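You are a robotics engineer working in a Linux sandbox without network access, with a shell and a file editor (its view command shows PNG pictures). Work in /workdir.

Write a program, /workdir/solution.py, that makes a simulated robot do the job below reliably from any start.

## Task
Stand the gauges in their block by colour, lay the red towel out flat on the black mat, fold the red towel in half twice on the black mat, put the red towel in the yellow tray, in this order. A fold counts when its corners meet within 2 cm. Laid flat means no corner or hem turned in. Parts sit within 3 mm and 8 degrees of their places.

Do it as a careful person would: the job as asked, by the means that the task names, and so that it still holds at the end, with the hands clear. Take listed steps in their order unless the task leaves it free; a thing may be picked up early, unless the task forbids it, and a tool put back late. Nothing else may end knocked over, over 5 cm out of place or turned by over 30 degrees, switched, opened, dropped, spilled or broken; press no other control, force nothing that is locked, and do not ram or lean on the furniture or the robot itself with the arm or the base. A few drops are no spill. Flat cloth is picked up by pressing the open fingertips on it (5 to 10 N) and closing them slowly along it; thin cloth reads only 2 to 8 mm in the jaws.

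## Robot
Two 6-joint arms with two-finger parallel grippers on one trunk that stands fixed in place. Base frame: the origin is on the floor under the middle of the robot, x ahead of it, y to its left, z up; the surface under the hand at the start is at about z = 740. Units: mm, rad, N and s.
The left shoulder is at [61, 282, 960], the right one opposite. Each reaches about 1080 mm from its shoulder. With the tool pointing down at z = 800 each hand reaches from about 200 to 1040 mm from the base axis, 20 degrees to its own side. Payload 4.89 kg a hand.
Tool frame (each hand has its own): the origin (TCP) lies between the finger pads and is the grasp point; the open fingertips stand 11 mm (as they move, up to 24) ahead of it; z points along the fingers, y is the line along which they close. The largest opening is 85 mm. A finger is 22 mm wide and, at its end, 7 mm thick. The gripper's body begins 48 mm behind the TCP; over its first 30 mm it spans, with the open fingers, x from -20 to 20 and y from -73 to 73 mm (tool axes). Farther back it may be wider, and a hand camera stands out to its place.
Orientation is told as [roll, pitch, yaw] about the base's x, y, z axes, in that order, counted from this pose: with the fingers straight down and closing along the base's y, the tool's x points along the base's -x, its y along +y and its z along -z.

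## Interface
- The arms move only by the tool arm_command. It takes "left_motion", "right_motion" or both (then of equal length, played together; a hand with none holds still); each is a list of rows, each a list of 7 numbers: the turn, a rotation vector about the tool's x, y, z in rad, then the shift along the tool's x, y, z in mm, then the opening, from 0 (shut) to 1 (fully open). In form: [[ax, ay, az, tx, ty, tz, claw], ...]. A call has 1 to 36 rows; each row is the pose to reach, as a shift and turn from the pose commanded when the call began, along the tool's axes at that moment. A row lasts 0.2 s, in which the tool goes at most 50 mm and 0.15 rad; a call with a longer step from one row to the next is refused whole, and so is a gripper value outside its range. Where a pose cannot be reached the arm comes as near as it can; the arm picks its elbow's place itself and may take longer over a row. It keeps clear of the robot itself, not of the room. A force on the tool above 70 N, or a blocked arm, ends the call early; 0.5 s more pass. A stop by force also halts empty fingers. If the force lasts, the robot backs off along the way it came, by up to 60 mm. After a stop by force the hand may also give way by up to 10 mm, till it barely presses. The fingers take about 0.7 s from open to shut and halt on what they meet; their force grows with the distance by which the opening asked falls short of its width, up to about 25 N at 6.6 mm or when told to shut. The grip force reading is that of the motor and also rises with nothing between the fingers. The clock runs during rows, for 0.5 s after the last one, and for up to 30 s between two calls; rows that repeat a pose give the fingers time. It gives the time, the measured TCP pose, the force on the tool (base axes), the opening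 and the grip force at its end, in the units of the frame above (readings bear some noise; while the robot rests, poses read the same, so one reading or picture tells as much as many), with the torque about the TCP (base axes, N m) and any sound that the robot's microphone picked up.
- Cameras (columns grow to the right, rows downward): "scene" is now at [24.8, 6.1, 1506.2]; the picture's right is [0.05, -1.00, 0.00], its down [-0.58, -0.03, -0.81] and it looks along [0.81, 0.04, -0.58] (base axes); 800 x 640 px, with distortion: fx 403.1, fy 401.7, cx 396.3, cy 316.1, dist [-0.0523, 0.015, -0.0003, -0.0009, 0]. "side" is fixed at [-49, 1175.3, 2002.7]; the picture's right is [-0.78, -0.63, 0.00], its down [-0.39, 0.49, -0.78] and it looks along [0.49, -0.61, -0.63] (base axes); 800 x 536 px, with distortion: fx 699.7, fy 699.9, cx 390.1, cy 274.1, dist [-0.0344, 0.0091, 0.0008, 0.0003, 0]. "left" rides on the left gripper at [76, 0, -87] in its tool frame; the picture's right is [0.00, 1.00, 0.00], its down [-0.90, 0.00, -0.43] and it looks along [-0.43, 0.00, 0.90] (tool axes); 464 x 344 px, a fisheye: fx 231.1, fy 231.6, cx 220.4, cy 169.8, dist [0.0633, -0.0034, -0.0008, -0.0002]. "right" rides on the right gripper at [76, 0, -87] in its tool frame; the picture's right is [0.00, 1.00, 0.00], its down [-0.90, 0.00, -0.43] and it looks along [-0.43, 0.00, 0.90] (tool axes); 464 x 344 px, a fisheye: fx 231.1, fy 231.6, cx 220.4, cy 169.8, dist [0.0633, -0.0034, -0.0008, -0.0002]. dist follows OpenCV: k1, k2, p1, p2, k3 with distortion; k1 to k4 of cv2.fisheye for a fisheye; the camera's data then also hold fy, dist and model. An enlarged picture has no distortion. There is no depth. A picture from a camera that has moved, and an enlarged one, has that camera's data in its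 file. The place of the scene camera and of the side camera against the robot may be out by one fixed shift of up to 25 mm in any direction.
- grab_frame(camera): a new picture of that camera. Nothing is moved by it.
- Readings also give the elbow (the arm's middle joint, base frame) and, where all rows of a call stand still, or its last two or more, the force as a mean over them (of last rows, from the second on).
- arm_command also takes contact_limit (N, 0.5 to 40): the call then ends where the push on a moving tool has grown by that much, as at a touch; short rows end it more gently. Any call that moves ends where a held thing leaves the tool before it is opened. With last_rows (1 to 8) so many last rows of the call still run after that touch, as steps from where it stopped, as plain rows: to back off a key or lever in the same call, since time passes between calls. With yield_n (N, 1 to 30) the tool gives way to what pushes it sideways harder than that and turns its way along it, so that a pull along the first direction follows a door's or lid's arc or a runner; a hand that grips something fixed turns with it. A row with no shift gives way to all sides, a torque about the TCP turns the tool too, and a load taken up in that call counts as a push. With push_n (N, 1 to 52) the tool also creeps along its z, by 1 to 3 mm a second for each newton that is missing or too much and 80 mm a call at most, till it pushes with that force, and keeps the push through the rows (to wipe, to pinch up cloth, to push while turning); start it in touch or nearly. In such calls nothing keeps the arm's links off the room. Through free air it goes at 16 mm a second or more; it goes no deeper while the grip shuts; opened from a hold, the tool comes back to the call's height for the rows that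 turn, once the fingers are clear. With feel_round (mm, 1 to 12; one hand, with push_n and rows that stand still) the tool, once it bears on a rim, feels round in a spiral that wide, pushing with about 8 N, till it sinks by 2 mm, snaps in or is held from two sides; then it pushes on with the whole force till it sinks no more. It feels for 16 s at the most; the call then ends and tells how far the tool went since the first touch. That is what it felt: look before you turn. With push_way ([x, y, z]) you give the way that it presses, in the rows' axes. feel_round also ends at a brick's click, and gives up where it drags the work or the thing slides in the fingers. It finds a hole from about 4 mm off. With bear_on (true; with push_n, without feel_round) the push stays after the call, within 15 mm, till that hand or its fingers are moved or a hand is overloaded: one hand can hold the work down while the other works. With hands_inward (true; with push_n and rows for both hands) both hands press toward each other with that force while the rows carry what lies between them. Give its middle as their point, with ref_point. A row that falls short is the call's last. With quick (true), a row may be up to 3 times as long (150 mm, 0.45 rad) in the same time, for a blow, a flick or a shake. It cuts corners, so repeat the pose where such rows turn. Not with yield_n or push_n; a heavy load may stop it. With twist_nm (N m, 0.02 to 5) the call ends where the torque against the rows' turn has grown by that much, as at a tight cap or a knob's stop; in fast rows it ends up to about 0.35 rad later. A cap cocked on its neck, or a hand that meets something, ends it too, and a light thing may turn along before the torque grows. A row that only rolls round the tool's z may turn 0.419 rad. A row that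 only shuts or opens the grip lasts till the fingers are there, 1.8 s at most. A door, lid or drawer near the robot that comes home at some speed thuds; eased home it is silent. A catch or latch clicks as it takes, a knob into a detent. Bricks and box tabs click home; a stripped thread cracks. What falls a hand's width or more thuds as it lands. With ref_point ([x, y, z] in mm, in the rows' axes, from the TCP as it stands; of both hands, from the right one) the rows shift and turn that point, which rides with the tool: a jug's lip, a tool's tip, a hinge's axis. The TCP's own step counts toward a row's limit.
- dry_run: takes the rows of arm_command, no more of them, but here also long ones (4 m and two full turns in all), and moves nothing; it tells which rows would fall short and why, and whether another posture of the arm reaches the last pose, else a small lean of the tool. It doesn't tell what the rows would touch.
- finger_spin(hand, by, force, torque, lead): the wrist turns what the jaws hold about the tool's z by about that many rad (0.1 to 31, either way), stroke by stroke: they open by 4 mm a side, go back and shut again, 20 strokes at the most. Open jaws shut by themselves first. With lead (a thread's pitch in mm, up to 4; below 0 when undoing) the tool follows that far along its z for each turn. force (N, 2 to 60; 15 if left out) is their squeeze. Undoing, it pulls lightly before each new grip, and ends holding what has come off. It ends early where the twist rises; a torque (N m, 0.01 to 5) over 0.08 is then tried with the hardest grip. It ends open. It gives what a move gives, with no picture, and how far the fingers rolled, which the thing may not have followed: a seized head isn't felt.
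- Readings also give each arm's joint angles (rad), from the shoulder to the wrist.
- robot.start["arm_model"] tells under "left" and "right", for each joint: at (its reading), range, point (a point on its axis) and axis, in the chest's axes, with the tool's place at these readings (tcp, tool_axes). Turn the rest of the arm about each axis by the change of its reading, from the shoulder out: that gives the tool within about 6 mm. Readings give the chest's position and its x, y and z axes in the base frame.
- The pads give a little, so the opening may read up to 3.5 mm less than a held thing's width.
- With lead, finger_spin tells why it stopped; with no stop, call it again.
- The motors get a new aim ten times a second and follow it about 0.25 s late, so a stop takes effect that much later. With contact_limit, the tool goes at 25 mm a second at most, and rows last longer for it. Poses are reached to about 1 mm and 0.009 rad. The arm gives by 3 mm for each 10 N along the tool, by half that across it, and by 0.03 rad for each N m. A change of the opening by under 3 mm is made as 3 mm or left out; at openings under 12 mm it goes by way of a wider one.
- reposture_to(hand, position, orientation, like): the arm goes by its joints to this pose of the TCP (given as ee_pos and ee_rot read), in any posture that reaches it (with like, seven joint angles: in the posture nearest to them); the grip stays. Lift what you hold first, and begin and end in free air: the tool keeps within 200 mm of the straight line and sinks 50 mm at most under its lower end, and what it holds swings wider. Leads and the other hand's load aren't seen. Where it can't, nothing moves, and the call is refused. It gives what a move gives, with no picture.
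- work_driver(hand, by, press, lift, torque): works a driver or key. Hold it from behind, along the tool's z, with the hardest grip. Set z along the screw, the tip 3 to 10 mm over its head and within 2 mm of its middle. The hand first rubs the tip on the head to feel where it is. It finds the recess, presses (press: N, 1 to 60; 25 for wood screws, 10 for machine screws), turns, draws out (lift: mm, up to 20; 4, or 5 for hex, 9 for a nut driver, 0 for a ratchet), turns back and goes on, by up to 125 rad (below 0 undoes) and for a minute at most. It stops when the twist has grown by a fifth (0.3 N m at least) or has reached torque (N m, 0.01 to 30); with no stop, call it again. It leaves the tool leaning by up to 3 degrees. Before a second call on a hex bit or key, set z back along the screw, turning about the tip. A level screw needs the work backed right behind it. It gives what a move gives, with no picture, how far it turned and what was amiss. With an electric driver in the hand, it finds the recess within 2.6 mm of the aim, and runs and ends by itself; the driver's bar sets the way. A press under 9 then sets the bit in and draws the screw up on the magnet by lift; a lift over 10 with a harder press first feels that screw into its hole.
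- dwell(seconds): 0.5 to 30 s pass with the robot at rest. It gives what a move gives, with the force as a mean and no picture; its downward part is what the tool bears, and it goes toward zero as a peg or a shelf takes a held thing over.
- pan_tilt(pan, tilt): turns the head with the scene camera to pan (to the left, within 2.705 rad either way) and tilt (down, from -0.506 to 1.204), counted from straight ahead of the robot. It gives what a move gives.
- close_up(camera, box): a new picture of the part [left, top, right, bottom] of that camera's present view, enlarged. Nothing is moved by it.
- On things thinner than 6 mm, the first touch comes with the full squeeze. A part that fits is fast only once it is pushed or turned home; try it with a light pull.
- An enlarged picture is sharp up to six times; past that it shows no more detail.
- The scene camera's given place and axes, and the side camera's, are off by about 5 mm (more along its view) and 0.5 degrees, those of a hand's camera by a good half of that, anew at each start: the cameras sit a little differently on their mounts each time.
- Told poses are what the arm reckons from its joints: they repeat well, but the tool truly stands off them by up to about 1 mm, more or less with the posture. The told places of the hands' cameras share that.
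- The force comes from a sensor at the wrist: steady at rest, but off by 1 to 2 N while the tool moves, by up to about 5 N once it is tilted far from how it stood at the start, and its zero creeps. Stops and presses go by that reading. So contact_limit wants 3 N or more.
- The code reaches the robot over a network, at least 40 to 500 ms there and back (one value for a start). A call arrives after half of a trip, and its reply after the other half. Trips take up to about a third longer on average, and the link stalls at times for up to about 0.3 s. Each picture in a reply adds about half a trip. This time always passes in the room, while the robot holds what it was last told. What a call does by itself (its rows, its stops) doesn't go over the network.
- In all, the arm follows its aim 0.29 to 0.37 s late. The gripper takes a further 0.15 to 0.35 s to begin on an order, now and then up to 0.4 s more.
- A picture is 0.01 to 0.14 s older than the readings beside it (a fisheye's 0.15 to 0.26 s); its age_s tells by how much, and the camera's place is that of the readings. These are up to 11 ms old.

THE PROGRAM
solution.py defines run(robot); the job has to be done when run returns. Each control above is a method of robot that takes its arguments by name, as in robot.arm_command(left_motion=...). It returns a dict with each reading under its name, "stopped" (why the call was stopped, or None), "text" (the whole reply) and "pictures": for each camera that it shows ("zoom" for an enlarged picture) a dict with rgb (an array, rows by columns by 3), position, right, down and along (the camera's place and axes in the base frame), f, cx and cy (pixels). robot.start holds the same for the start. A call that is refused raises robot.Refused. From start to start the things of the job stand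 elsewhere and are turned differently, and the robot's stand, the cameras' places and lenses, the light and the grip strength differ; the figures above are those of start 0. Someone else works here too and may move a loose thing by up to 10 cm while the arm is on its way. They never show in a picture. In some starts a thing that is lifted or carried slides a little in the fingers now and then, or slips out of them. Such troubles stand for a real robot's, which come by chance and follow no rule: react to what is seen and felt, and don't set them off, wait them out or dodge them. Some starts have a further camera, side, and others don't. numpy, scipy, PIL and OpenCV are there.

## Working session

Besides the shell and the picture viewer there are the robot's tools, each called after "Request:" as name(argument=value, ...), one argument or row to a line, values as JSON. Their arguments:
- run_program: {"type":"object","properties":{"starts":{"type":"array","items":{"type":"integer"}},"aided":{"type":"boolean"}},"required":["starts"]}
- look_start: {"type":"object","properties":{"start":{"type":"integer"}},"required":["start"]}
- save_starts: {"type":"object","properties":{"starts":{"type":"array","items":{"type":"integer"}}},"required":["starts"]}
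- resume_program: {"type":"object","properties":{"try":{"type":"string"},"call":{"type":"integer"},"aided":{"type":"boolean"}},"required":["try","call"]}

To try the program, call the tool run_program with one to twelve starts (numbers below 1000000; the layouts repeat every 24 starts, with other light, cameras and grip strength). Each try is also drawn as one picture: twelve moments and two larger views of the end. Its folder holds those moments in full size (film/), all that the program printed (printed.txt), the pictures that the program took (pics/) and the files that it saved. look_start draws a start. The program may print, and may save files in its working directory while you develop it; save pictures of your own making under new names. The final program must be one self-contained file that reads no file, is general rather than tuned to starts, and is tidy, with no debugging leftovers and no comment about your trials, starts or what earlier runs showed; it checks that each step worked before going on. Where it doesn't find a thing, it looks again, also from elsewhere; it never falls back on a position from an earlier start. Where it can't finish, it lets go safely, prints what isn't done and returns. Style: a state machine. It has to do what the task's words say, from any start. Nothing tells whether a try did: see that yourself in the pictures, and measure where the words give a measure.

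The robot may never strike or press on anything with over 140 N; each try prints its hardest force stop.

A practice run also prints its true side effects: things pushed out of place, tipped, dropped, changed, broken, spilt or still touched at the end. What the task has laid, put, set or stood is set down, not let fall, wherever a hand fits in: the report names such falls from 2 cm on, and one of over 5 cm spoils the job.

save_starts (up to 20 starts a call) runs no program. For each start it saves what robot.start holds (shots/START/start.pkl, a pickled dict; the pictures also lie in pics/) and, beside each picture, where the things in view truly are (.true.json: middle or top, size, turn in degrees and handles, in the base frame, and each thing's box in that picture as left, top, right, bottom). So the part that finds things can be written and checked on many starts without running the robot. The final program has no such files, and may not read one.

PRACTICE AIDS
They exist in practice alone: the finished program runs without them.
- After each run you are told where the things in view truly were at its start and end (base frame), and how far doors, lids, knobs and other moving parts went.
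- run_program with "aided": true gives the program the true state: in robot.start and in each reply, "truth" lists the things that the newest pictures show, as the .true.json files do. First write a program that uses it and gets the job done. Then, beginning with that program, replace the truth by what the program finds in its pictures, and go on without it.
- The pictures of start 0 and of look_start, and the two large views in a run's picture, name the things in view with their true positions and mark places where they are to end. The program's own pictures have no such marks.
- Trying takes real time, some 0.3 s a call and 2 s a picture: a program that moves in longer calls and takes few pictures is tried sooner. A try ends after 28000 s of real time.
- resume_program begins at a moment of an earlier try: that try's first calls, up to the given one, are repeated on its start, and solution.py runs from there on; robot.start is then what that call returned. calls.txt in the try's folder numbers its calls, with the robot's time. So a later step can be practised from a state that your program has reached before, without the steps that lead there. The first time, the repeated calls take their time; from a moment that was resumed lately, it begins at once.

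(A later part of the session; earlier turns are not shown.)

View /workdir/dev/v.png

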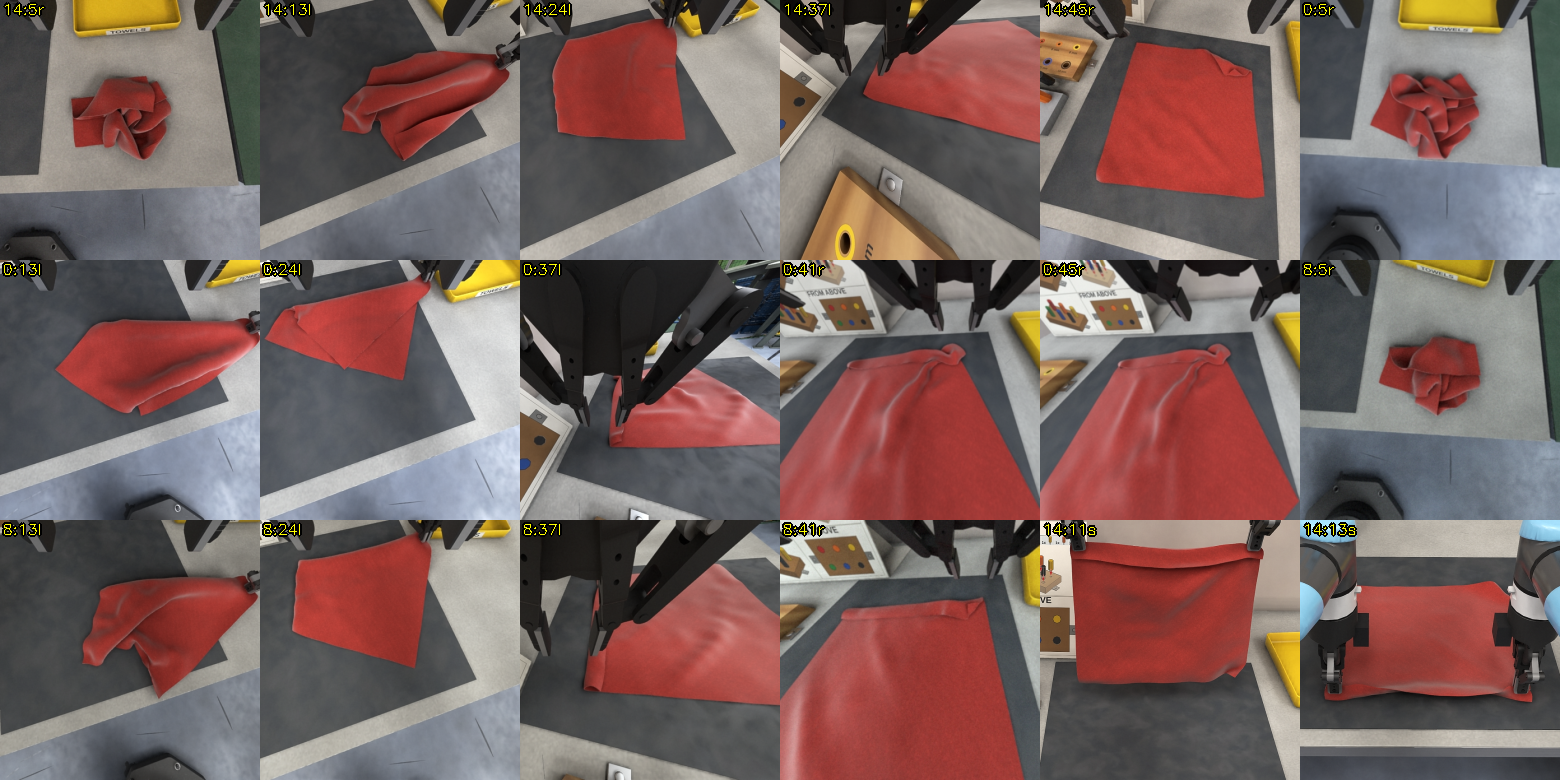

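```bash
cd /workdir && ls && ls src dev && wc -l src/*.py && cat dev/build.sh && cat src/10_base.py
```

```text
__pycache__
dev
pics
runs
shots
solution.py
src
start0
dev:
b1.py
b2.py
b3.py
build.sh
c1.py
calls.py
cat.py
g1.py
g2.py
geo.py
lg.sh
m0.png
m1.png
m1.py
m2.py
m3.py
p1.py
recs.py
strip.py
tl.sh
truths.txt
v.png

src:
10_base.py
20_gauge_vision.py
30_gauge_work.py
40_towel_vision.py
50_towel_work.py
dev_hook.py
x1.py
x10.py
x11.py
x12.py
x13.py
x14.py
x15.py
x16.py
x17.py
x18.py
x19.py
x2.py
x20.py
x21.py
x22.py
x23.py
x24.py
x3.py
x4.py
x5.py
x6.py
x7.py
x8.py
x9.py
xlib.py
xlib2.py
   420 src/10_base.py
   286 src/20_gauge_vision.py
   391 src/30_gauge_work.py
    72 src/40_towel_vision.py
   251 src/50_towel_work.py
    43 src/dev_hook.py
    43 src/x1.py
    13 src/x10.py
    16 src/x11.py
    24 src/x12.py
    15 src/x13.py
    17 src/x14.py
    14 src/x15.py
    14 src/x16.py
    19 src/x17.py
     3 src/x18.py
    34 src/x19.py
    30 src/x2.py
    21 src/x20.py
    17 src/x21.py
    29 src/x22.py
    15 src/x23.py
    13 src/x24.py
    14 src/x3.py
    61 src/x4.py
    56 src/x5.py
    22 src/x6.py
    30 src/x7.py
     6 src/x8.py
    36 src/x9.py
    85 src/xlib.py
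    64 src/xlib2.py
  2174 total
#!/bin/bash
# usage: build.sh main-file(s)
cd /workdir; cat src/[1-6]*.py "$@" src/dev_hook.py > solution.py; python3 -m py_compile solution.py && echo built
import numpy as np
import cv2
from scipy import ndimage, optimize
from scipy.spatial.transform import Rotation

TABLE = 740.0
HANDS = ("left", "right")
SIDE = {"left": 1.0, "right": -1.0}
UP = np.array([0.0, 0.0, 1.0])
TOOL_DOWN = np.diag([-1.0, 1.0, -1.0])
FULL_OPEN = 85.0
CAMERA = np.array([76.0, 0.0, -87.0])
CAMERA_AXES = np.array([[0.0, -0.902, -0.4317], [1.0, 0.0, 0.0], [0.0, -0.4317, 0.902]])
HOLD = (None, None, None)

# Hue, its spread, and the saturations between which a pixel begins to count.
HUES = {"red": (1, 8, 0.2, 0.55), "orange": (23, 4.5, 0.35, 0.68), "yellow": (48, 6, 0.25, 0.6),
        "green": (135, 20, 0.15, 0.45), "blue": (222, 14, 0.25, 0.52), "wood": (32.5, 5, 0.25, 0.42),
        "stand": (215, 35, 0.03, 0.08), "towel": (1, 12, 0.08, 0.42)}


class Failed(Exception):
    """A step that could not be brought to its end."""


class Retry(Exception):
    """Something was not as expected: look again and choose anew."""


# ---------------------------------------------------------------- geometry

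def vec(*parts):
    return np.hstack(parts).astype(float)


def unit(v):
    v = np.asarray(v, float)
    return v / (np.linalg.norm(v, axis=-1, keepdims=True) + 1e-12)


def norm(v):
    return np.linalg.norm(v, axis=-1)


def wrap(angle, period=2 * np.pi):
    return (angle + period / 2) % period - period / 2


def heading(v):
    return float(np.arctan2(v[1], v[0]))


def way(angle):
    return np.array([np.cos(angle), np.sin(angle), 0.0])


def turn(axis, angle):
    return Rotation.from_rotvec(np.asarray(axis, float) * angle).as_matrix()


def turn_between(a, b):
    return Rotation.from_matrix(a.T @ b).as_rotvec()


def tool(yaw=0.0, lean=0.0):
    """Tool axes: turned by yaw, the fingers leaning by lean towards the heading yaw."""
    return turn(UP, yaw) @ turn([0, 1, 0], -lean) @ TOOL_DOWN


def split(axes):
    """Tool axes as a yaw and a swing (a rotation vector) away from straight down."""
    pivot = np.cross(-UP, axes[:, 2])
    swing = unit(pivot) * np.arctan2(norm(pivot), -axes[2, 2])
    return heading(-(turn(swing, -1) @ axes)[:, 0]), swing


def tip_ahead(width):
    """How far the fingertips stand ahead of the TCP at this opening."""
    sine = -0.096 + width / 114.3
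    return 11.0 + 57.15 * (np.sqrt(1 - sine ** 2) - 0.766)


def arm_posture(hand, place, axes):
    """The arm's heading, the reach that it has to spare (mm), and the places of its wrist joints."""
    base = vec(60, 420 * SIDE[hand], 960)
    wrist = place - 242 * axes[:, 2]
    out = (wrist - base)[:2]
    bearing = heading(out) + np.arcsin(np.clip(134 * SIDE[hand] / norm(out), -1, 1))
    across = way(bearing + np.pi / 2)
    link = unit(np.cross(axes[:, 2], across))
    joint = wrist - 100 * link
    stretch = np.hypot((joint - base) @ way(bearing), joint[2] - base[2])
    roll = np.arctan2(link @ axes[:, 1], -link @ axes[:, 0])
    spare = min(816 - stretch, stretch - 200, (3.03 - abs(roll)) * 300, (0.92 - abs(axes[:, 2] @ across)) * 500)
    return bearing, spare, np.array([wrist, joint, joint + across * SIDE[hand] * 127])


def spare_reach(hand, place, axes):
    return arm_posture(hand, place, axes)[1]


def within_reach(hand, place, axes):
    """The place, drawn towards the shoulder as far as the arm's length demands."""
    inwards = unit(vec((60, 420 * SIDE[hand]) - place[:2], 0))
    for _ in range(40):
        if spare_reach(hand, place, axes) > 3 or spare_reach(hand, place + inwards, axes) <= spare_reach(hand, place, axes):
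            break
        place = place + inwards * 4
    return place


def hand_points(width):
    """Points on the skin of the gripper and its camera, in the tool frame."""
    tip, inner, points = tip_ahead(width), width / 2, []
    for back in (0, 5, 10, 15, 20, 26, 32, 38, 46, 54, 62):
        outer = np.interp(back, (0, 18, 38, 66), (inner + 7.5, inner + 9, inner + 16, 70))
        half = np.interp(back, (20, 38, 54), (11, 14, 20))
        for y in np.linspace(inner, outer, 2 + int((outer - inner) / 14)):
            points += [(x, y * s, tip - back) for x in np.linspace(-half, half, 5) for s in (1, -1)]
    points += [(x, y, z) for x in (-20, 0, 20) for y in np.linspace(-73, 73, 13) for z in (-48, -63, -78)]
    points += [way(a) * 43 + UP * z for a in np.arange(16) * np.pi / 8 for z in range(-80, -200, -20)]
    points += [CAMERA + (x, y, z) for x in (-36, -18, 0, 20) for y in (-20, 0, 20) for z in (-24, -8, 10)]
    return np.array(points, float)


# ---------------------------------------------------------------- cameras

class Picture:
    """A picture with its camera model."""

    def __init__(self, data):
        self.rgb = np.ascontiguousarray(data["rgb"])
        self.place = np.array(data["position"], float)
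        axes = np.array([data["right"], data["down"], data["along"]], float).T
        u, _, vt = np.linalg.svd(axes)
        self.axes = u @ vt
        self.focal = np.array([data["f"], data.get("fy", data["f"])], float)
        self.centre = np.array([data["cx"], data["cy"]], float)
        self.model = data.get("model") if data.get("dist") is not None else None
        self.dist = np.array(data["dist"], float) if self.model else None
        self.size = np.array(self.rgb.shape[1::-1])
        self.told = (self.place, self.axes)
        self.white = np.full(3, 140.0)
        self.fingers = np.zeros(self.rgb.shape[:2], np.float32)
        self.maps = {}

    def mount(self, offset):
        """Correct the told pose by a shift and a turn in the camera's own axes."""
        place, axes = self.told
        self.place = place + axes @ offset[:3]
        self.axes = axes @ Rotation.from_rotvec(offset[3:]).as_matrix()
        return self

    def mark_fingers(self, place, axes, width):
        """Note which pixels of a hand camera's picture show that hand's own fingers."""
        points = hand_points(width)
        for side in (1, -1):
            finger = points[(points[:, 1] * side > 0) & (points[:, 2] > -47)] * [1.1, 1.02, 1] + UP
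            for part in (finger[finger[:, 2] > -12], finger[finger[:, 2] < 0]):
                part = part @ axes.T + place
                part = part[unit(part - self.place) @ self.axes[:, 2] > 0.1]
                if len(part):
                    cv2.fillConvexPoly(self.fingers, cv2.convexHull(self.pixel(part).astype(np.int32)), 1.0)

    def pixel(self, points):
        x, y, z = np.moveaxis((np.asarray(points, float) - self.place) @ self.axes, -1, 0)
        if self.model == "fisheye":
            r = np.hypot(x, y) + 1e-9
            t = np.arctan2(r, z)
            scale = t * np.polyval(vec(self.dist[::-1], 1), t * t) / r
            u, v = x * scale, y * scale
        else:
            z = np.maximum(z, 1e-3)
            u, v = x / z, y / z
            if self.model:
                k1, k2, p1, p2, k3 = self.dist
                r2 = u * u + v * v
                s = 1 + r2 * (k1 + r2 * (k2 + r2 * k3))
                u, v = (u * s + 2 * p1 * u * v + p2 * (r2 + 2 * u * u),
                        v * s + p1 * (r2 + 2 * v * v) + 2 * p2 * u * v)
        return np.stack([u, v], -1) * self.focal + self.centre

    def ray(self, pixels):
        pixels = np.asarray(pixels, float)
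        flat = (pixels.reshape(-1, 2) - self.centre) / self.focal
        if self.model == "fisheye":
            bent = norm(flat) + 1e-9
            t = bent.copy()
            for _ in range(12):
                t = bent / np.polyval(vec(self.dist[::-1], 1), t * t)
            rays = np.c_[flat * (np.sin(t) / bent)[:, None], np.cos(t)]
        else:
            if self.model:
                flat = cv2.undistortPoints(flat[:, None], np.eye(3), self.dist)[:, 0]
            rays = unit(np.c_[flat, np.ones(len(flat))])
        return (rays @ self.axes.T).reshape(pixels.shape[:-1] + (3,))

    def on_level(self, pixels, z):
        rays = self.ray(pixels)
        return self.place + rays * ((z - self.place[2]) / np.minimum(rays[..., 2:], -1e-3))

    def shows(self, points, margin=0):
        at = self.pixel(points)
        return np.all((at >= margin) & (at <= self.size - 1 - margin), axis=-1)

    def read(self, image, points, outside=0.0):
        """The values of an image of this picture's size at points of the room."""
        at = self.pixel(points).astype(np.float32)
        flat = at.reshape(-1, 2)
        padded = np.pad(flat, ((0, -len(flat) % 256), (0, 0))).reshape(-1, 256, 2)
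        values = cv2.remap(image, padded, None, cv2.INTER_LINEAR,
                           borderMode=cv2.BORDER_CONSTANT, borderValue=[outside] * 4)
        return values.reshape((-1,) + image.shape[2:])[:len(flat)].reshape(at.shape[:-1] + image.shape[2:])

    def likeness(self, name):
        """For each pixel, from 0 to 1, how well it fits a named colour."""
        if "hsv" not in self.maps:
            balanced = cv2.GaussianBlur((self.rgb / self.white).astype(np.float32), (0, 0), 0.8)
            self.maps["hsv"] = cv2.split(cv2.cvtColor(balanced, cv2.COLOR_RGB2HSV))
        if name not in self.maps:
            hue, saturation, value = self.maps["hsv"]
            if name == "black":
                fit = ramp(np.log(value + 0.02), np.log(0.8), np.log(0.28)) * ramp(saturation, 0.5, 0.3)
                fit = fit * (1 - self.fingers)
            elif name == "mat":
                fit = ramp(value, 0.75, 0.6) * ramp(saturation, 0.4, 0.25)
            else:
                middle, spread, pale, full = HUES[name]
                fit = (ramp(abs(wrap(hue - middle, 360)), 1.7 * spread, spread)
                       * ramp(saturation, pale, full) * ramp(value, 0.1, 0.2))
                if name == "stand":
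                    fit = fit * ramp(value, 0.65, 0.8) * ramp(saturation, 0.35, 0.25)
            self.maps[name] = fit.astype(np.float32)
        return self.maps[name]


def ramp(x, zero, one):
    return np.clip((x - zero) / (one - zero), 0, 1)


def level_grid(low, high, step, z):
    """Points on a level; rows run along x and columns along y."""
    x, y = np.meshgrid(np.arange(low[0], high[0], step), np.arange(low[1], high[1], step), indexing="ij")
    return np.stack([x, y, np.full_like(x, z, dtype=float)], -1)


def find_edges(view, image, points, normals, reach):
    """How far along each normal the image falls off most steeply, and by how much."""
    steps = np.linspace(-reach, reach, 33)
    profiles = view.read(image, points[:, None] + normals[:, None] * steps[:, None], np.nan)
    fall = np.nan_to_num(-ndimage.gaussian_filter1d(profiles, 1.3, axis=1, order=1, mode="nearest"))
    best = np.clip((fall * (1 - 0.6 * (steps / reach) ** 2)).argmax(1), 1, 31)
    before, peak, after = (fall[np.arange(len(best)), best + k] for k in (-1, 0, 1))
    between = np.clip(0.5 * (after - before) / np.maximum(2 * peak - before - after, 1e-6), -1, 1)
    strength = np.clip(peak * max(3.3, 16.0 / reach), 0, 1)
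    return steps[best] + between * reach / 16, strength


def solve_robustly(slopes, misses, weights, scale, damping):
    """Least squares in which misses far beyond scale count for little."""
    change, trust = np.zeros(slopes.shape[1]), weights
    for _ in range(5):
        change = np.linalg.solve(slopes.T @ (slopes * trust[:, None]) + np.diag(damping),
                                 slopes.T @ (trust * misses))
        trust = weights / (1 + ((misses - slopes @ change) / scale) ** 2) ** 2
    return change, trust


# ---------------------------------------------------------------- the robot

class Rig:
    """The robot, moved by poses in the base frame."""

    def __init__(self, robot):
        self.robot = robot
        self.now = dict(robot.start)
        self.views = {name: Picture(data) for name, data in robot.start["pictures"].items()}
        self.seat = {name: np.zeros(6) for name in self.views}
        self.white = {name: np.full(3, 140.0) for name in self.views}
        self.aim = {h: self.measured(h) for h in HANDS}
        self.opening = {h: min(FULL_OPEN, self.width(h)) for h in HANDS}

    def call(self, control, **arguments):
        reply = getattr(self.robot, control)(**arguments)
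        self.now.update({k: v for k, v in reply.items() if k != "pictures"})
        return reply

    def measured(self, hand):
        axes = Rotation.from_euler("xyz", self.now[hand + "_ee_rot"]).as_matrix() @ TOOL_DOWN
        return np.array(self.now[hand + "_ee_pos"], float), axes

    def width(self, hand):
        return float(self.now[hand + "_grip_width"])

    def force(self, hand):
        return np.array(self.now[hand + "_wrist_force"], float)

    def joints(self, hand):
        return np.array(self.now[hand + "_joint angles"], float)

    def rows(self, paths, step, settle=0):
        """Cut paths of (place, axes, opening) into poses a row apart, in step for both hands."""
        last = {h: (*self.aim[h], self.opening[h]) for h in paths}
        poses = {h: [] for h in paths}
        for i in range(max(len(path) for path in paths.values())):
            goal, turns, count = {}, {}, 1
            for h, path in paths.items():
                given = path[min(i, len(path) - 1)]
                place, axes, opening = (old if new is None else new for old, new in zip(last[h], given))
                goal[h] = (place if given[0] is None else within_reach(h, place, axes), axes, opening)
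                turns[h] = []
                for place, axes, _ in (last[h], goal[h]):
                    yaw, swing = split(axes)
                    bearing = arm_posture(h, place, axes)[0]
                    turns[h].append(vec(bearing + wrap(yaw - bearing), swing))
                change = turns[h][1] - turns[h][0]
                count = max(count, norm(goal[h][0] - last[h][0]) / step,
                            (abs(change[0]) + norm(change[1:])) / 0.145)
            count = int(np.ceil(count - 1e-6))
            for h in paths:
                (p0, _, w0), (p1, _, w1), (t0, t1) = last[h], goal[h], turns[h]
                for share in np.arange(1, count + 1) / count:
                    t = t0 + (t1 - t0) * share
                    poses[h].append((p0 + (p1 - p0) * share, turn(t[1:], 1) @ tool(t[0]),
                                     w0 + (w1 - w0) * share))
            last = goal
        return {h: p + p[-1:] * settle for h, p in poses.items()}

    def play(self, poses, **options):
        """Send poses as rows; stop at the first call that ends early."""
        total = len(next(iter(poses.values())))
        for first in range(0, total, 36):
            motions = {}
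            for h, track in poses.items():
                place, axes = self.aim[h]
                motions[h + "_motion"] = [
                    vec(turn_between(axes, a), axes.T @ (p - place),
                        np.clip(w / FULL_OPEN, 0, 1)).tolist()
                    for p, a, w in track[first:first + 36]]
            reply = self.call("arm_command", **motions, **options)
            for h, track in poses.items():
                place, axes, self.opening[h] = track[first:first + 36][-1]
                got, got_axes = self.measured(h)
                strayed = norm(got - place) > 2.5 or norm(turn_between(axes, got_axes)) > 0.02
                self.aim[h] = (got, got_axes) if strayed or reply["stopped"] else (place, axes)
            if reply["stopped"]:
                break
        return reply

    def move(self, paths, step=48.0, settle=0, **options):
        return self.play(self.rows(paths, step, settle), **options)

    def go(self, hand, place=None, axes=None, opening=None, **options):
        return self.move({hand: [(place, axes, opening)]}, **options)

    def trim(self, hand, place, axes):
        """Come to a pose as exactly as the readings tell."""
        self.go(hand, place, axes, step=15, settle=2)
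        if norm(self.measured(hand)[0] - place) > 0.4:
            self.aim[hand] = self.measured(hand)
            self.go(hand, place, axes, step=15, settle=2)

    def travel(self, hand, place, axes, opening=None, height=890.0, settle=1):
        """Go to a pose by way of a safe height."""
        here = self.aim[hand][0]
        path = []
        if here[2] < height - 1:
            path += [(vec(here[:2], height), None, None)] * 2
        path.append((vec(place[:2], max(place[2], height)), axes, opening))
        if place[2] < height - 1:
            path += [HOLD, HOLD, (place, axes, opening)]
        return self.move({hand: path}, settle=settle)

    def squeeze(self, hand, opening, rows=5):
        return self.move({hand: [(None, None, opening)]}, settle=rows)

    def develop(self, camera, data):
        view = Picture(data).mount(self.seat[camera])
        view.white = self.white[camera]
        if camera in HANDS:
            view.mark_fingers(*self.measured(camera), self.width(camera))
        return view

    def look(self, camera):
        self.views[camera] = self.develop(camera, self.call("grab_frame", camera=camera)["pictures"][camera])
        return self.views[camera]

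    def zoom(self, camera, points, margin=4):
        """An enlarged picture of these points of the room."""
        lens = self.views[camera]
        if camera in HANDS:
            place, axes = self.measured(camera)
            lens.told = (place + axes @ CAMERA, axes @ CAMERA_AXES)
            lens.mount(self.seat[camera])
        at = lens.pixel(points)
        low = np.clip(at.min(0) - margin, 0, lens.size - 41)
        high = np.clip(at.max(0) + margin, low + 40, lens.size - 1)
        box = [int(b) for b in vec(low, high)]
        return self.develop(camera, self.call("close_up", camera=camera, box=box)["pictures"]["zoom"])

    def balance(self, camera, view, low, high):
        """Take the bare table top in this picture as grey."""
        grid = level_grid(low, high, 6, TABLE).reshape(-1, 3)
        colours = view.read(view.rgb, grid[view.shows(grid)]).astype(float)
        colours = colours[colours.min(1) > 0.72 * colours.max(1)]
        if len(colours) > 50:
            bright = colours.sum(1)
            self.white[camera] = np.median(colours[bright > 0.75 * np.percentile(bright, 85)], axis=0)
        view.white, view.maps = self.white[camera], {}


def viewpoint(target, distance, yaw=0.0, slant=0.0):
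    """The tool pose from which its camera sees the target, clear of the fingers, at this slant."""
    axes = tool(yaw, slant - 0.2)
    sight = turn(UP, yaw) @ vec(np.sin(slant), 0, -np.cos(slant))
    return target - sight * distance - axes @ CAMERA, axes


def box_around(centre, half):
    return np.array([centre + np.array([x, y, z]) * half for x in (-1, 1) for y in (-1, 1) for z in (-1, 1)])
```

```bash
cd /workdir && cat src/20_gauge_vision.py
```

```text
# ---------------------------------------------------------------- seeing the gauge set

PIN_RADIUS = {"red": 2.5, "orange": 3.0, "yellow": 4.0, "green": 5.0, "blue": 6.0, "black": 7.0}
COLOURS = tuple(PIN_RADIUS)
PIN_LENGTH = 20.0
HANDLE_HALF = 20.0
HANDLE_RADIUS = 10.5
HANDLE_FLAT = 9.7
TIP = HANDLE_HALF + PIN_LENGTH
HOLE_GRID = np.array([[x, y, 0.0] for x in (27, -27) for y in (50, 0, -50)])
RING_WIDTH = 4.5
STAND_HOLE = 8.0
UNTILTED = (0.03, 0.03, 1e6, 1e8, 1e8, 8)


class Plate:
    """The gauge block or the drip stand: a box with six holes in its top."""

    def __init__(self, name, half, height, radii):
        self.name, self.half, self.radii = name, np.array(half, float), np.array(radii, float)
        self.top, self.yaw = vec(0, 0, TABLE + height), 0.0

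    def holes(self):
        return self.top + HOLE_GRID @ turn(UP, self.yaw).T

    def distance(self, points):
        """Distance of points from the box, below zero inside it."""
        local = (points - self.top) @ turn(UP, self.yaw)
        over = np.concatenate([abs(local[..., :2]) - self.half, local[..., 2:]], -1)
        return norm(np.maximum(over, 0)) + np.minimum(over.max(-1), 0)

    def search(self, views, low, high, yaws):
        """Slide the outline over the pictures; returns how well the best place fits."""
        step, span = 1.5, 69
        grid = level_grid(np.array(low) - span * step, np.array(high) + span * step, step, self.top[2])
        seen = sum(v.shows(grid) for v in views)
        fit = sum(v.read(v.likeness(self.name), grid) for v in views) / np.maximum(seen, 1)
        fit = np.where(seen > 0, fit - 0.5, 0).astype(np.float32)
        patch = level_grid([-span * step] * 2, [(span + 0.5) * step] * 2, step, 0)
        best = -np.inf
        for yaw in yaws:
            local = patch @ turn(UP, yaw)
            edge = (abs(local[..., :2]) - self.half).max(-1)
            hole = (norm(local[..., None, :] - HOLE_GRID) - self.radii).min(-1)
            shape = np.where(hole < 0, -3.0, np.where(edge < 0, 1.0, -1.0 * (edge < 8))).astype(np.float32)
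            scores = cv2.matchTemplate(fit, shape, cv2.TM_CCORR) / (0.5 * abs(shape).sum())
            i, j = np.unravel_index(scores.argmax(), scores.shape)
            if scores[i, j] > best:
                best, self.top, self.yaw = scores[i, j], grid[i + span, j + span].copy(), yaw
        return best


def new_block():
    return Plate("wood", (56, 82), 28, [PIN_RADIUS[c] + RING_WIDTH for c in COLOURS])


def new_stand():
    return Plate("stand", (45, 78), 24, [STAND_HOLE] * 6)


def find_circle(view, image, centre, radius, reach=3.5):
    """The middle of a level disc that is bright in the image, or None if it is hidden."""
    spokes = np.array([way(a) for a in np.arange(40) * np.pi / 20])
    centre, wanted = centre.copy(), radius
    for span in (reach, 2.0, 1.2):
        offsets, strength = find_edges(view, image, centre + spokes * radius, spokes, span)
        slopes = np.c_[spokes[:, :2], np.ones(40)]
        change, trust = solve_robustly(slopes, offsets, strength, span / 4, [0.01, 0.01, 0.5])
        centre[:2] += change[:2]
        radius += change[2]
    whole = np.mean((trust > 0.5 * strength) & (strength > 0.12)) > 0.8
    return centre if whole and abs(radius - wanted) < 1.2 else None


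def find_rings(view, block):
    """The pixels of the block's coloured rings, by their number."""
    rings = {}
    for i, (colour, hole) in enumerate(zip(COLOURS, block.holes())):
        centre = find_circle(view, view.likeness(colour), hole, block.radii[i])
        if centre is not None:
            rings[i] = view.pixel(centre)
    return rings


def calibrate(views, block):
    """Fit the block's pose and the hand camera's true seat to the rings seen from several sides."""
    sightings = []
    for view in views:
        rough = new_block()
        rough.search([view], block.top[:2] - 15, block.top[:2] + 15, [block.yaw])
        sightings.append(find_rings(view, rough))
    if sum(len(rings) >= 4 for rings in sightings) < 3:
        raise Failed("the rings on the gauge block are not in clear view")
    height = block.top[2]

    def misses(x):
        block.top, block.yaw = x[:3].copy(), x[3]
        parts = [x[4:7] / 40, x[7:] * 12, [(x[2] - height) / 1.5]]
        for view, rings in zip(views, sightings):
            view.mount(x[4:])
            for i, pixel in rings.items():
                parts.append(np.cross(block.holes()[i] - view.place, view.ray(pixel)))
        return np.hstack(parts)

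    for _ in range(2):
        fit = optimize.least_squares(misses, vec(block.top, block.yaw, np.zeros(6)), loss="soft_l1",
                                     f_scale=0.4, x_scale=[1, 1, 1, 0.01, 1, 1, 1, 0.01, 0.01, 0.01])
        spread = np.sqrt(np.mean(misses(fit.x)[7:] ** 2))
        sightings = [find_rings(view, block) for view in views]
    if spread > 1.0:
        raise Failed("the views of the gauge block do not agree")
    return fit.x[4:], spread


def refine_stand(views, stand):
    """Fit the drip stand to its open holes; returns their numbers."""
    for reach in (4.5, 2.5):
        found = [(i, find_circle(v, v.likeness("black"), hole, STAND_HOLE, reach))
                 for v in views for i, hole in enumerate(stand.holes())]
        found = [(i, centre) for i, centre in found if centre is not None]
        if not found:
            return set()
        arms = (stand.holes() - stand.top)[[i for i, _ in found]]
        misses = np.array([centre for _, centre in found]) - stand.top - arms
        slopes = np.array([row for a in arms for row in ([1, 0, -a[1]], [0, 1, a[0]])])
        change, _ = solve_robustly(slopes, misses[:, :2].ravel(), np.ones(len(slopes)), 1.0, [0.01, 0.01, 50])
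        stand.top[:2] += change[:2]
        stand.yaw += change[2]
    return {i for i, _ in found}


class Gauge:
    """A pin gauge: the middle of its eight-sided handle, and axes whose z runs from pin to handle."""

    CORNERS = np.array([way((k + 0.5) * np.pi / 4) * HANDLE_RADIUS + UP * z
                        for z in (-HANDLE_HALF, HANDLE_HALF) for k in range(8)])

    def __init__(self, colour, centre, axis, roll=0.0):
        self.colour, self.centre, self.score = colour, np.array(centre, float), 0.0
        self.axes = turn(UP, heading(axis)) @ turn([0, 1, 0], np.arccos(axis[2])) @ turn(UP, roll)

    @property
    def axis(self):
        return self.axes[:, 2]

    @property
    def tilt(self):
        return float(np.arccos(np.clip(self.axis[2], -1, 1)))

    def distance(self, points):
        """Distance of points from the handle and the pin."""
        local = (points - self.centre) @ self.axes
        out, along = norm(local[..., :2]), local[..., 2]
        parts = [np.stack([out - radius, abs(along - middle) - half], -1) for radius, middle, half in (
            (HANDLE_RADIUS, 0, HANDLE_HALF), (PIN_RADIUS[self.colour], -TIP + PIN_LENGTH / 2, PIN_LENGTH / 2))]
        return np.min([norm(np.maximum(p, 0)) + np.minimum(p.max(-1), 0) for p in parts], axis=0)

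    def outline(self, view):
        """Points on the handle's outline as the camera sees it, and their outward normals."""
        corners = self.centre + self.CORNERS @ self.axes.T
        hull = corners[cv2.convexHull(view.pixel(corners).astype(np.float32), returnPoints=False)[:, 0]]
        ends = np.roll(hull, -1, axis=0)
        normals = unit(np.cross(hull - view.place, ends - hull))
        normals *= np.sign(np.sum(normals * (hull - self.centre), axis=1, keepdims=True))
        sight = unit(self.centre - view.place)
        counts = np.maximum(1, norm(np.cross(ends - hull, sight)) / 2.2).astype(int)
        side = np.repeat(np.arange(len(hull)), counts)
        share = np.hstack([(np.arange(n) + 0.5) / n for n in counts])[:, None]
        return hull[side] * (1 - share) + ends[side] * share, normals[side]

    def fit(self, views, reaches, damping=(0.03, 0.03, 0.03, 8, 8, 8)):
        """Draw the outline onto the edges of its colour, and score the result."""
        for reach in reaches:
            slopes, misses, weights = [], [], []
            for view in views:
                points, normals = self.outline(view)
                offsets, strength = find_edges(view, view.likeness(self.colour), points, normals, reach)
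                slopes.append(np.c_[normals, np.cross(points - self.centre, normals)])
                misses.append(offsets)
                weights.append(np.minimum(strength, 0.4))
            change, _ = solve_robustly(np.vstack(slopes), np.hstack(misses), np.hstack(weights),
                                       reach / 2.5, damping)
            self.centre = self.centre + change[:3]
            self.axes = Rotation.from_rotvec(change[3:]).as_matrix() @ self.axes
        self.score = float(np.mean([self.match(view) for view in views]))
        return self

    def match(self, view):
        """From 0 to 1: how much of the outline is an edge with the right colour inside."""
        image = view.likeness(self.colour)
        points, normals = self.outline(view)
        inner = view.read(image, points - normals * 1.3)
        outer = view.read(image, points + normals * 1.3, 1.0)
        core = view.read(image, self.centre + (points - self.centre) * np.array([0.2, 0.6])[:, None, None])
        return np.mean(ramp(inner - outer, 0.03, 0.3)) * np.mean(ramp(core, 0.2, 0.5))

    def pin_evidence(self, views, end):
        """How clearly a steel pin shows at one end (+1 or -1) of the handle."""
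        radius, total = PIN_RADIUS[self.colour], 0.0
        for view in views:
            across = unit(np.cross(self.axis, self.centre - view.place))
            along = self.centre + np.outer(np.linspace(TIP - 14, TIP - 3, 12), self.axis * end)
            grid = along[:, None] + np.outer(np.linspace(-radius - 1.5, radius + 1.5, 25), across)
            shade = np.median(view.read(np.log(view.rgb.min(2) + 8.0).astype(np.float32), grid, 4.0), axis=0)
            total += abs(np.diff(shade)).sum() - abs(shade[0] - shade[-1])
        return total

    def settle(self, views, plates):
        """Decide which end bears the pin."""
        if abs(self.axis[2]) > 0.35:
            flip = self.axis[2] < 0
            if self.centre[2] < TABLE + HANDLE_HALF + 5 and abs(self.axis[2]) > 0.9:
                flip = not flip
        else:
            room = [min(p.distance(self.centre + self.axis * end * (TIP - 2)) for p in plates) for end in (1, -1)]
            if min(room) < -1 < max(room):
                flip = room[0] > room[1]
            else:
                flip = self.pin_evidence(views, 1) > self.pin_evidence(views, -1)
        if flip:
            self.axes = self.axes * [1, -1, -1]
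        return self

    def sharpen(self, views):
        """The best fit from several rolls of the handle about its axis."""
        tries = [Gauge(self.colour, self.centre, self.axis, roll).fit(views, (3, 2, 1.5, 1.5))
                 for roll in np.arange(4) * np.pi / 16]
        return max(tries, key=lambda g: g.score)

    def supported(self, plates):
        """Whether the gauge touches the table or a plate, without reaching into one."""
        points = self.centre + np.vstack([self.CORNERS, self.CORNERS * [1, 1, 0]]) @ self.axes.T
        gaps = [points[:, 2] - TABLE] + [plate.distance(points) for plate in plates]
        return -4 < np.min(gaps) and min(np.min(gaps), self.centre[2] - self.axis[2] * TIP - TABLE - 4) < 5

    def rest(self, views, plates):
        """A gauge that stands or lies has a known tilt and height: fit only what is left."""
        under = [p.top[2] for p in plates if p.distance(vec(self.centre[:2], TABLE)) < 0]
        floor = under[0] if under else TABLE
        if self.tilt < 0.25:
            axis, height = UP, floor + (HANDLE_HALF if under else TIP)
            rolls = np.arange(4) * np.pi / 16
        elif abs(self.tilt - np.pi / 2) < 0.3:
            axis, height = way(heading(self.axis)), floor + HANDLE_FLAT + 0.3
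            rolls = [0.0]
        else:
            return self
        if abs(self.centre[2] - height) > 8:
            return self
        tries = [Gauge(self.colour, vec(self.centre[:2], height), axis, roll)
                 .fit(views, (4, 3, 2, 1.5, 1.5), UNTILTED) for roll in rolls]
        return max(tries, key=lambda g: g.score)


def find_gauge(colour, views, low, high, plates):
    """Search a part of the table for one gauge; returns the best fit, or None."""
    step = 3.0
    levels = np.stack([level_grid(low, high, step, TABLE + z) for z in (10, 22, 34, 44, 56, 68)])
    shown = np.array([view.shows(levels) for view in views])
    layers = np.array([view.read(view.likeness(colour), levels) for view in views])
    solid = np.where(shown, layers, 1).min(0) * (shown.sum(0) >= 2)
    for plate in plates:
        solid[plate.distance(levels) < 4] = 0
    lumps = ndimage.gaussian_filter(solid, (0.6, 2, 2), mode="nearest")
    if colour == "black":
        lumps -= 0.9 * ndimage.grey_opening(lumps, size=(1, 17, 17))
    axes = [UP] + [way(a) for a in np.arange(6) * np.pi / 6]
    axes += [unit(way(a) + UP) for a in np.arange(8) * np.pi / 4]
    fits, first = [], lumps.max()
    for _ in range(6):
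        peak = np.unravel_index(lumps.argmax(), lumps.shape)
        if lumps[peak] < max(0.12, 0.35 * first) or any(g.score > 0.8 for g in fits):
            break
        seed = levels[peak]
        lumps[norm(levels - seed) < 25] = 0
        near = [view for view in views if view.shows(seed, 5)]
        tries = [Gauge(colour, seed, axis).fit(near, (10, 8, 6, 4, 3)) for axis in axes]
        best = max(tries, key=lambda g: g.score).sharpen(near).settle(near, plates).rest(near, plates)
        lying = [Gauge(colour, vec(seed[:2], TABLE + HANDLE_FLAT + 0.3), axis).fit(near, (10, 8, 6, 4), UNTILTED)
                 for axis in axes[1:7]]
        lying = max(lying, key=lambda g: g.score).settle(near, plates).rest(near, plates)
        fits += [gauge for gauge in (best, lying) if gauge.supported(plates)]
    best = max(fits, key=lambda g: g.score - 0.15 * (0.1 < g.tilt < 1.5), default=None)
    return best if best and best.score > 0.35 else None
```

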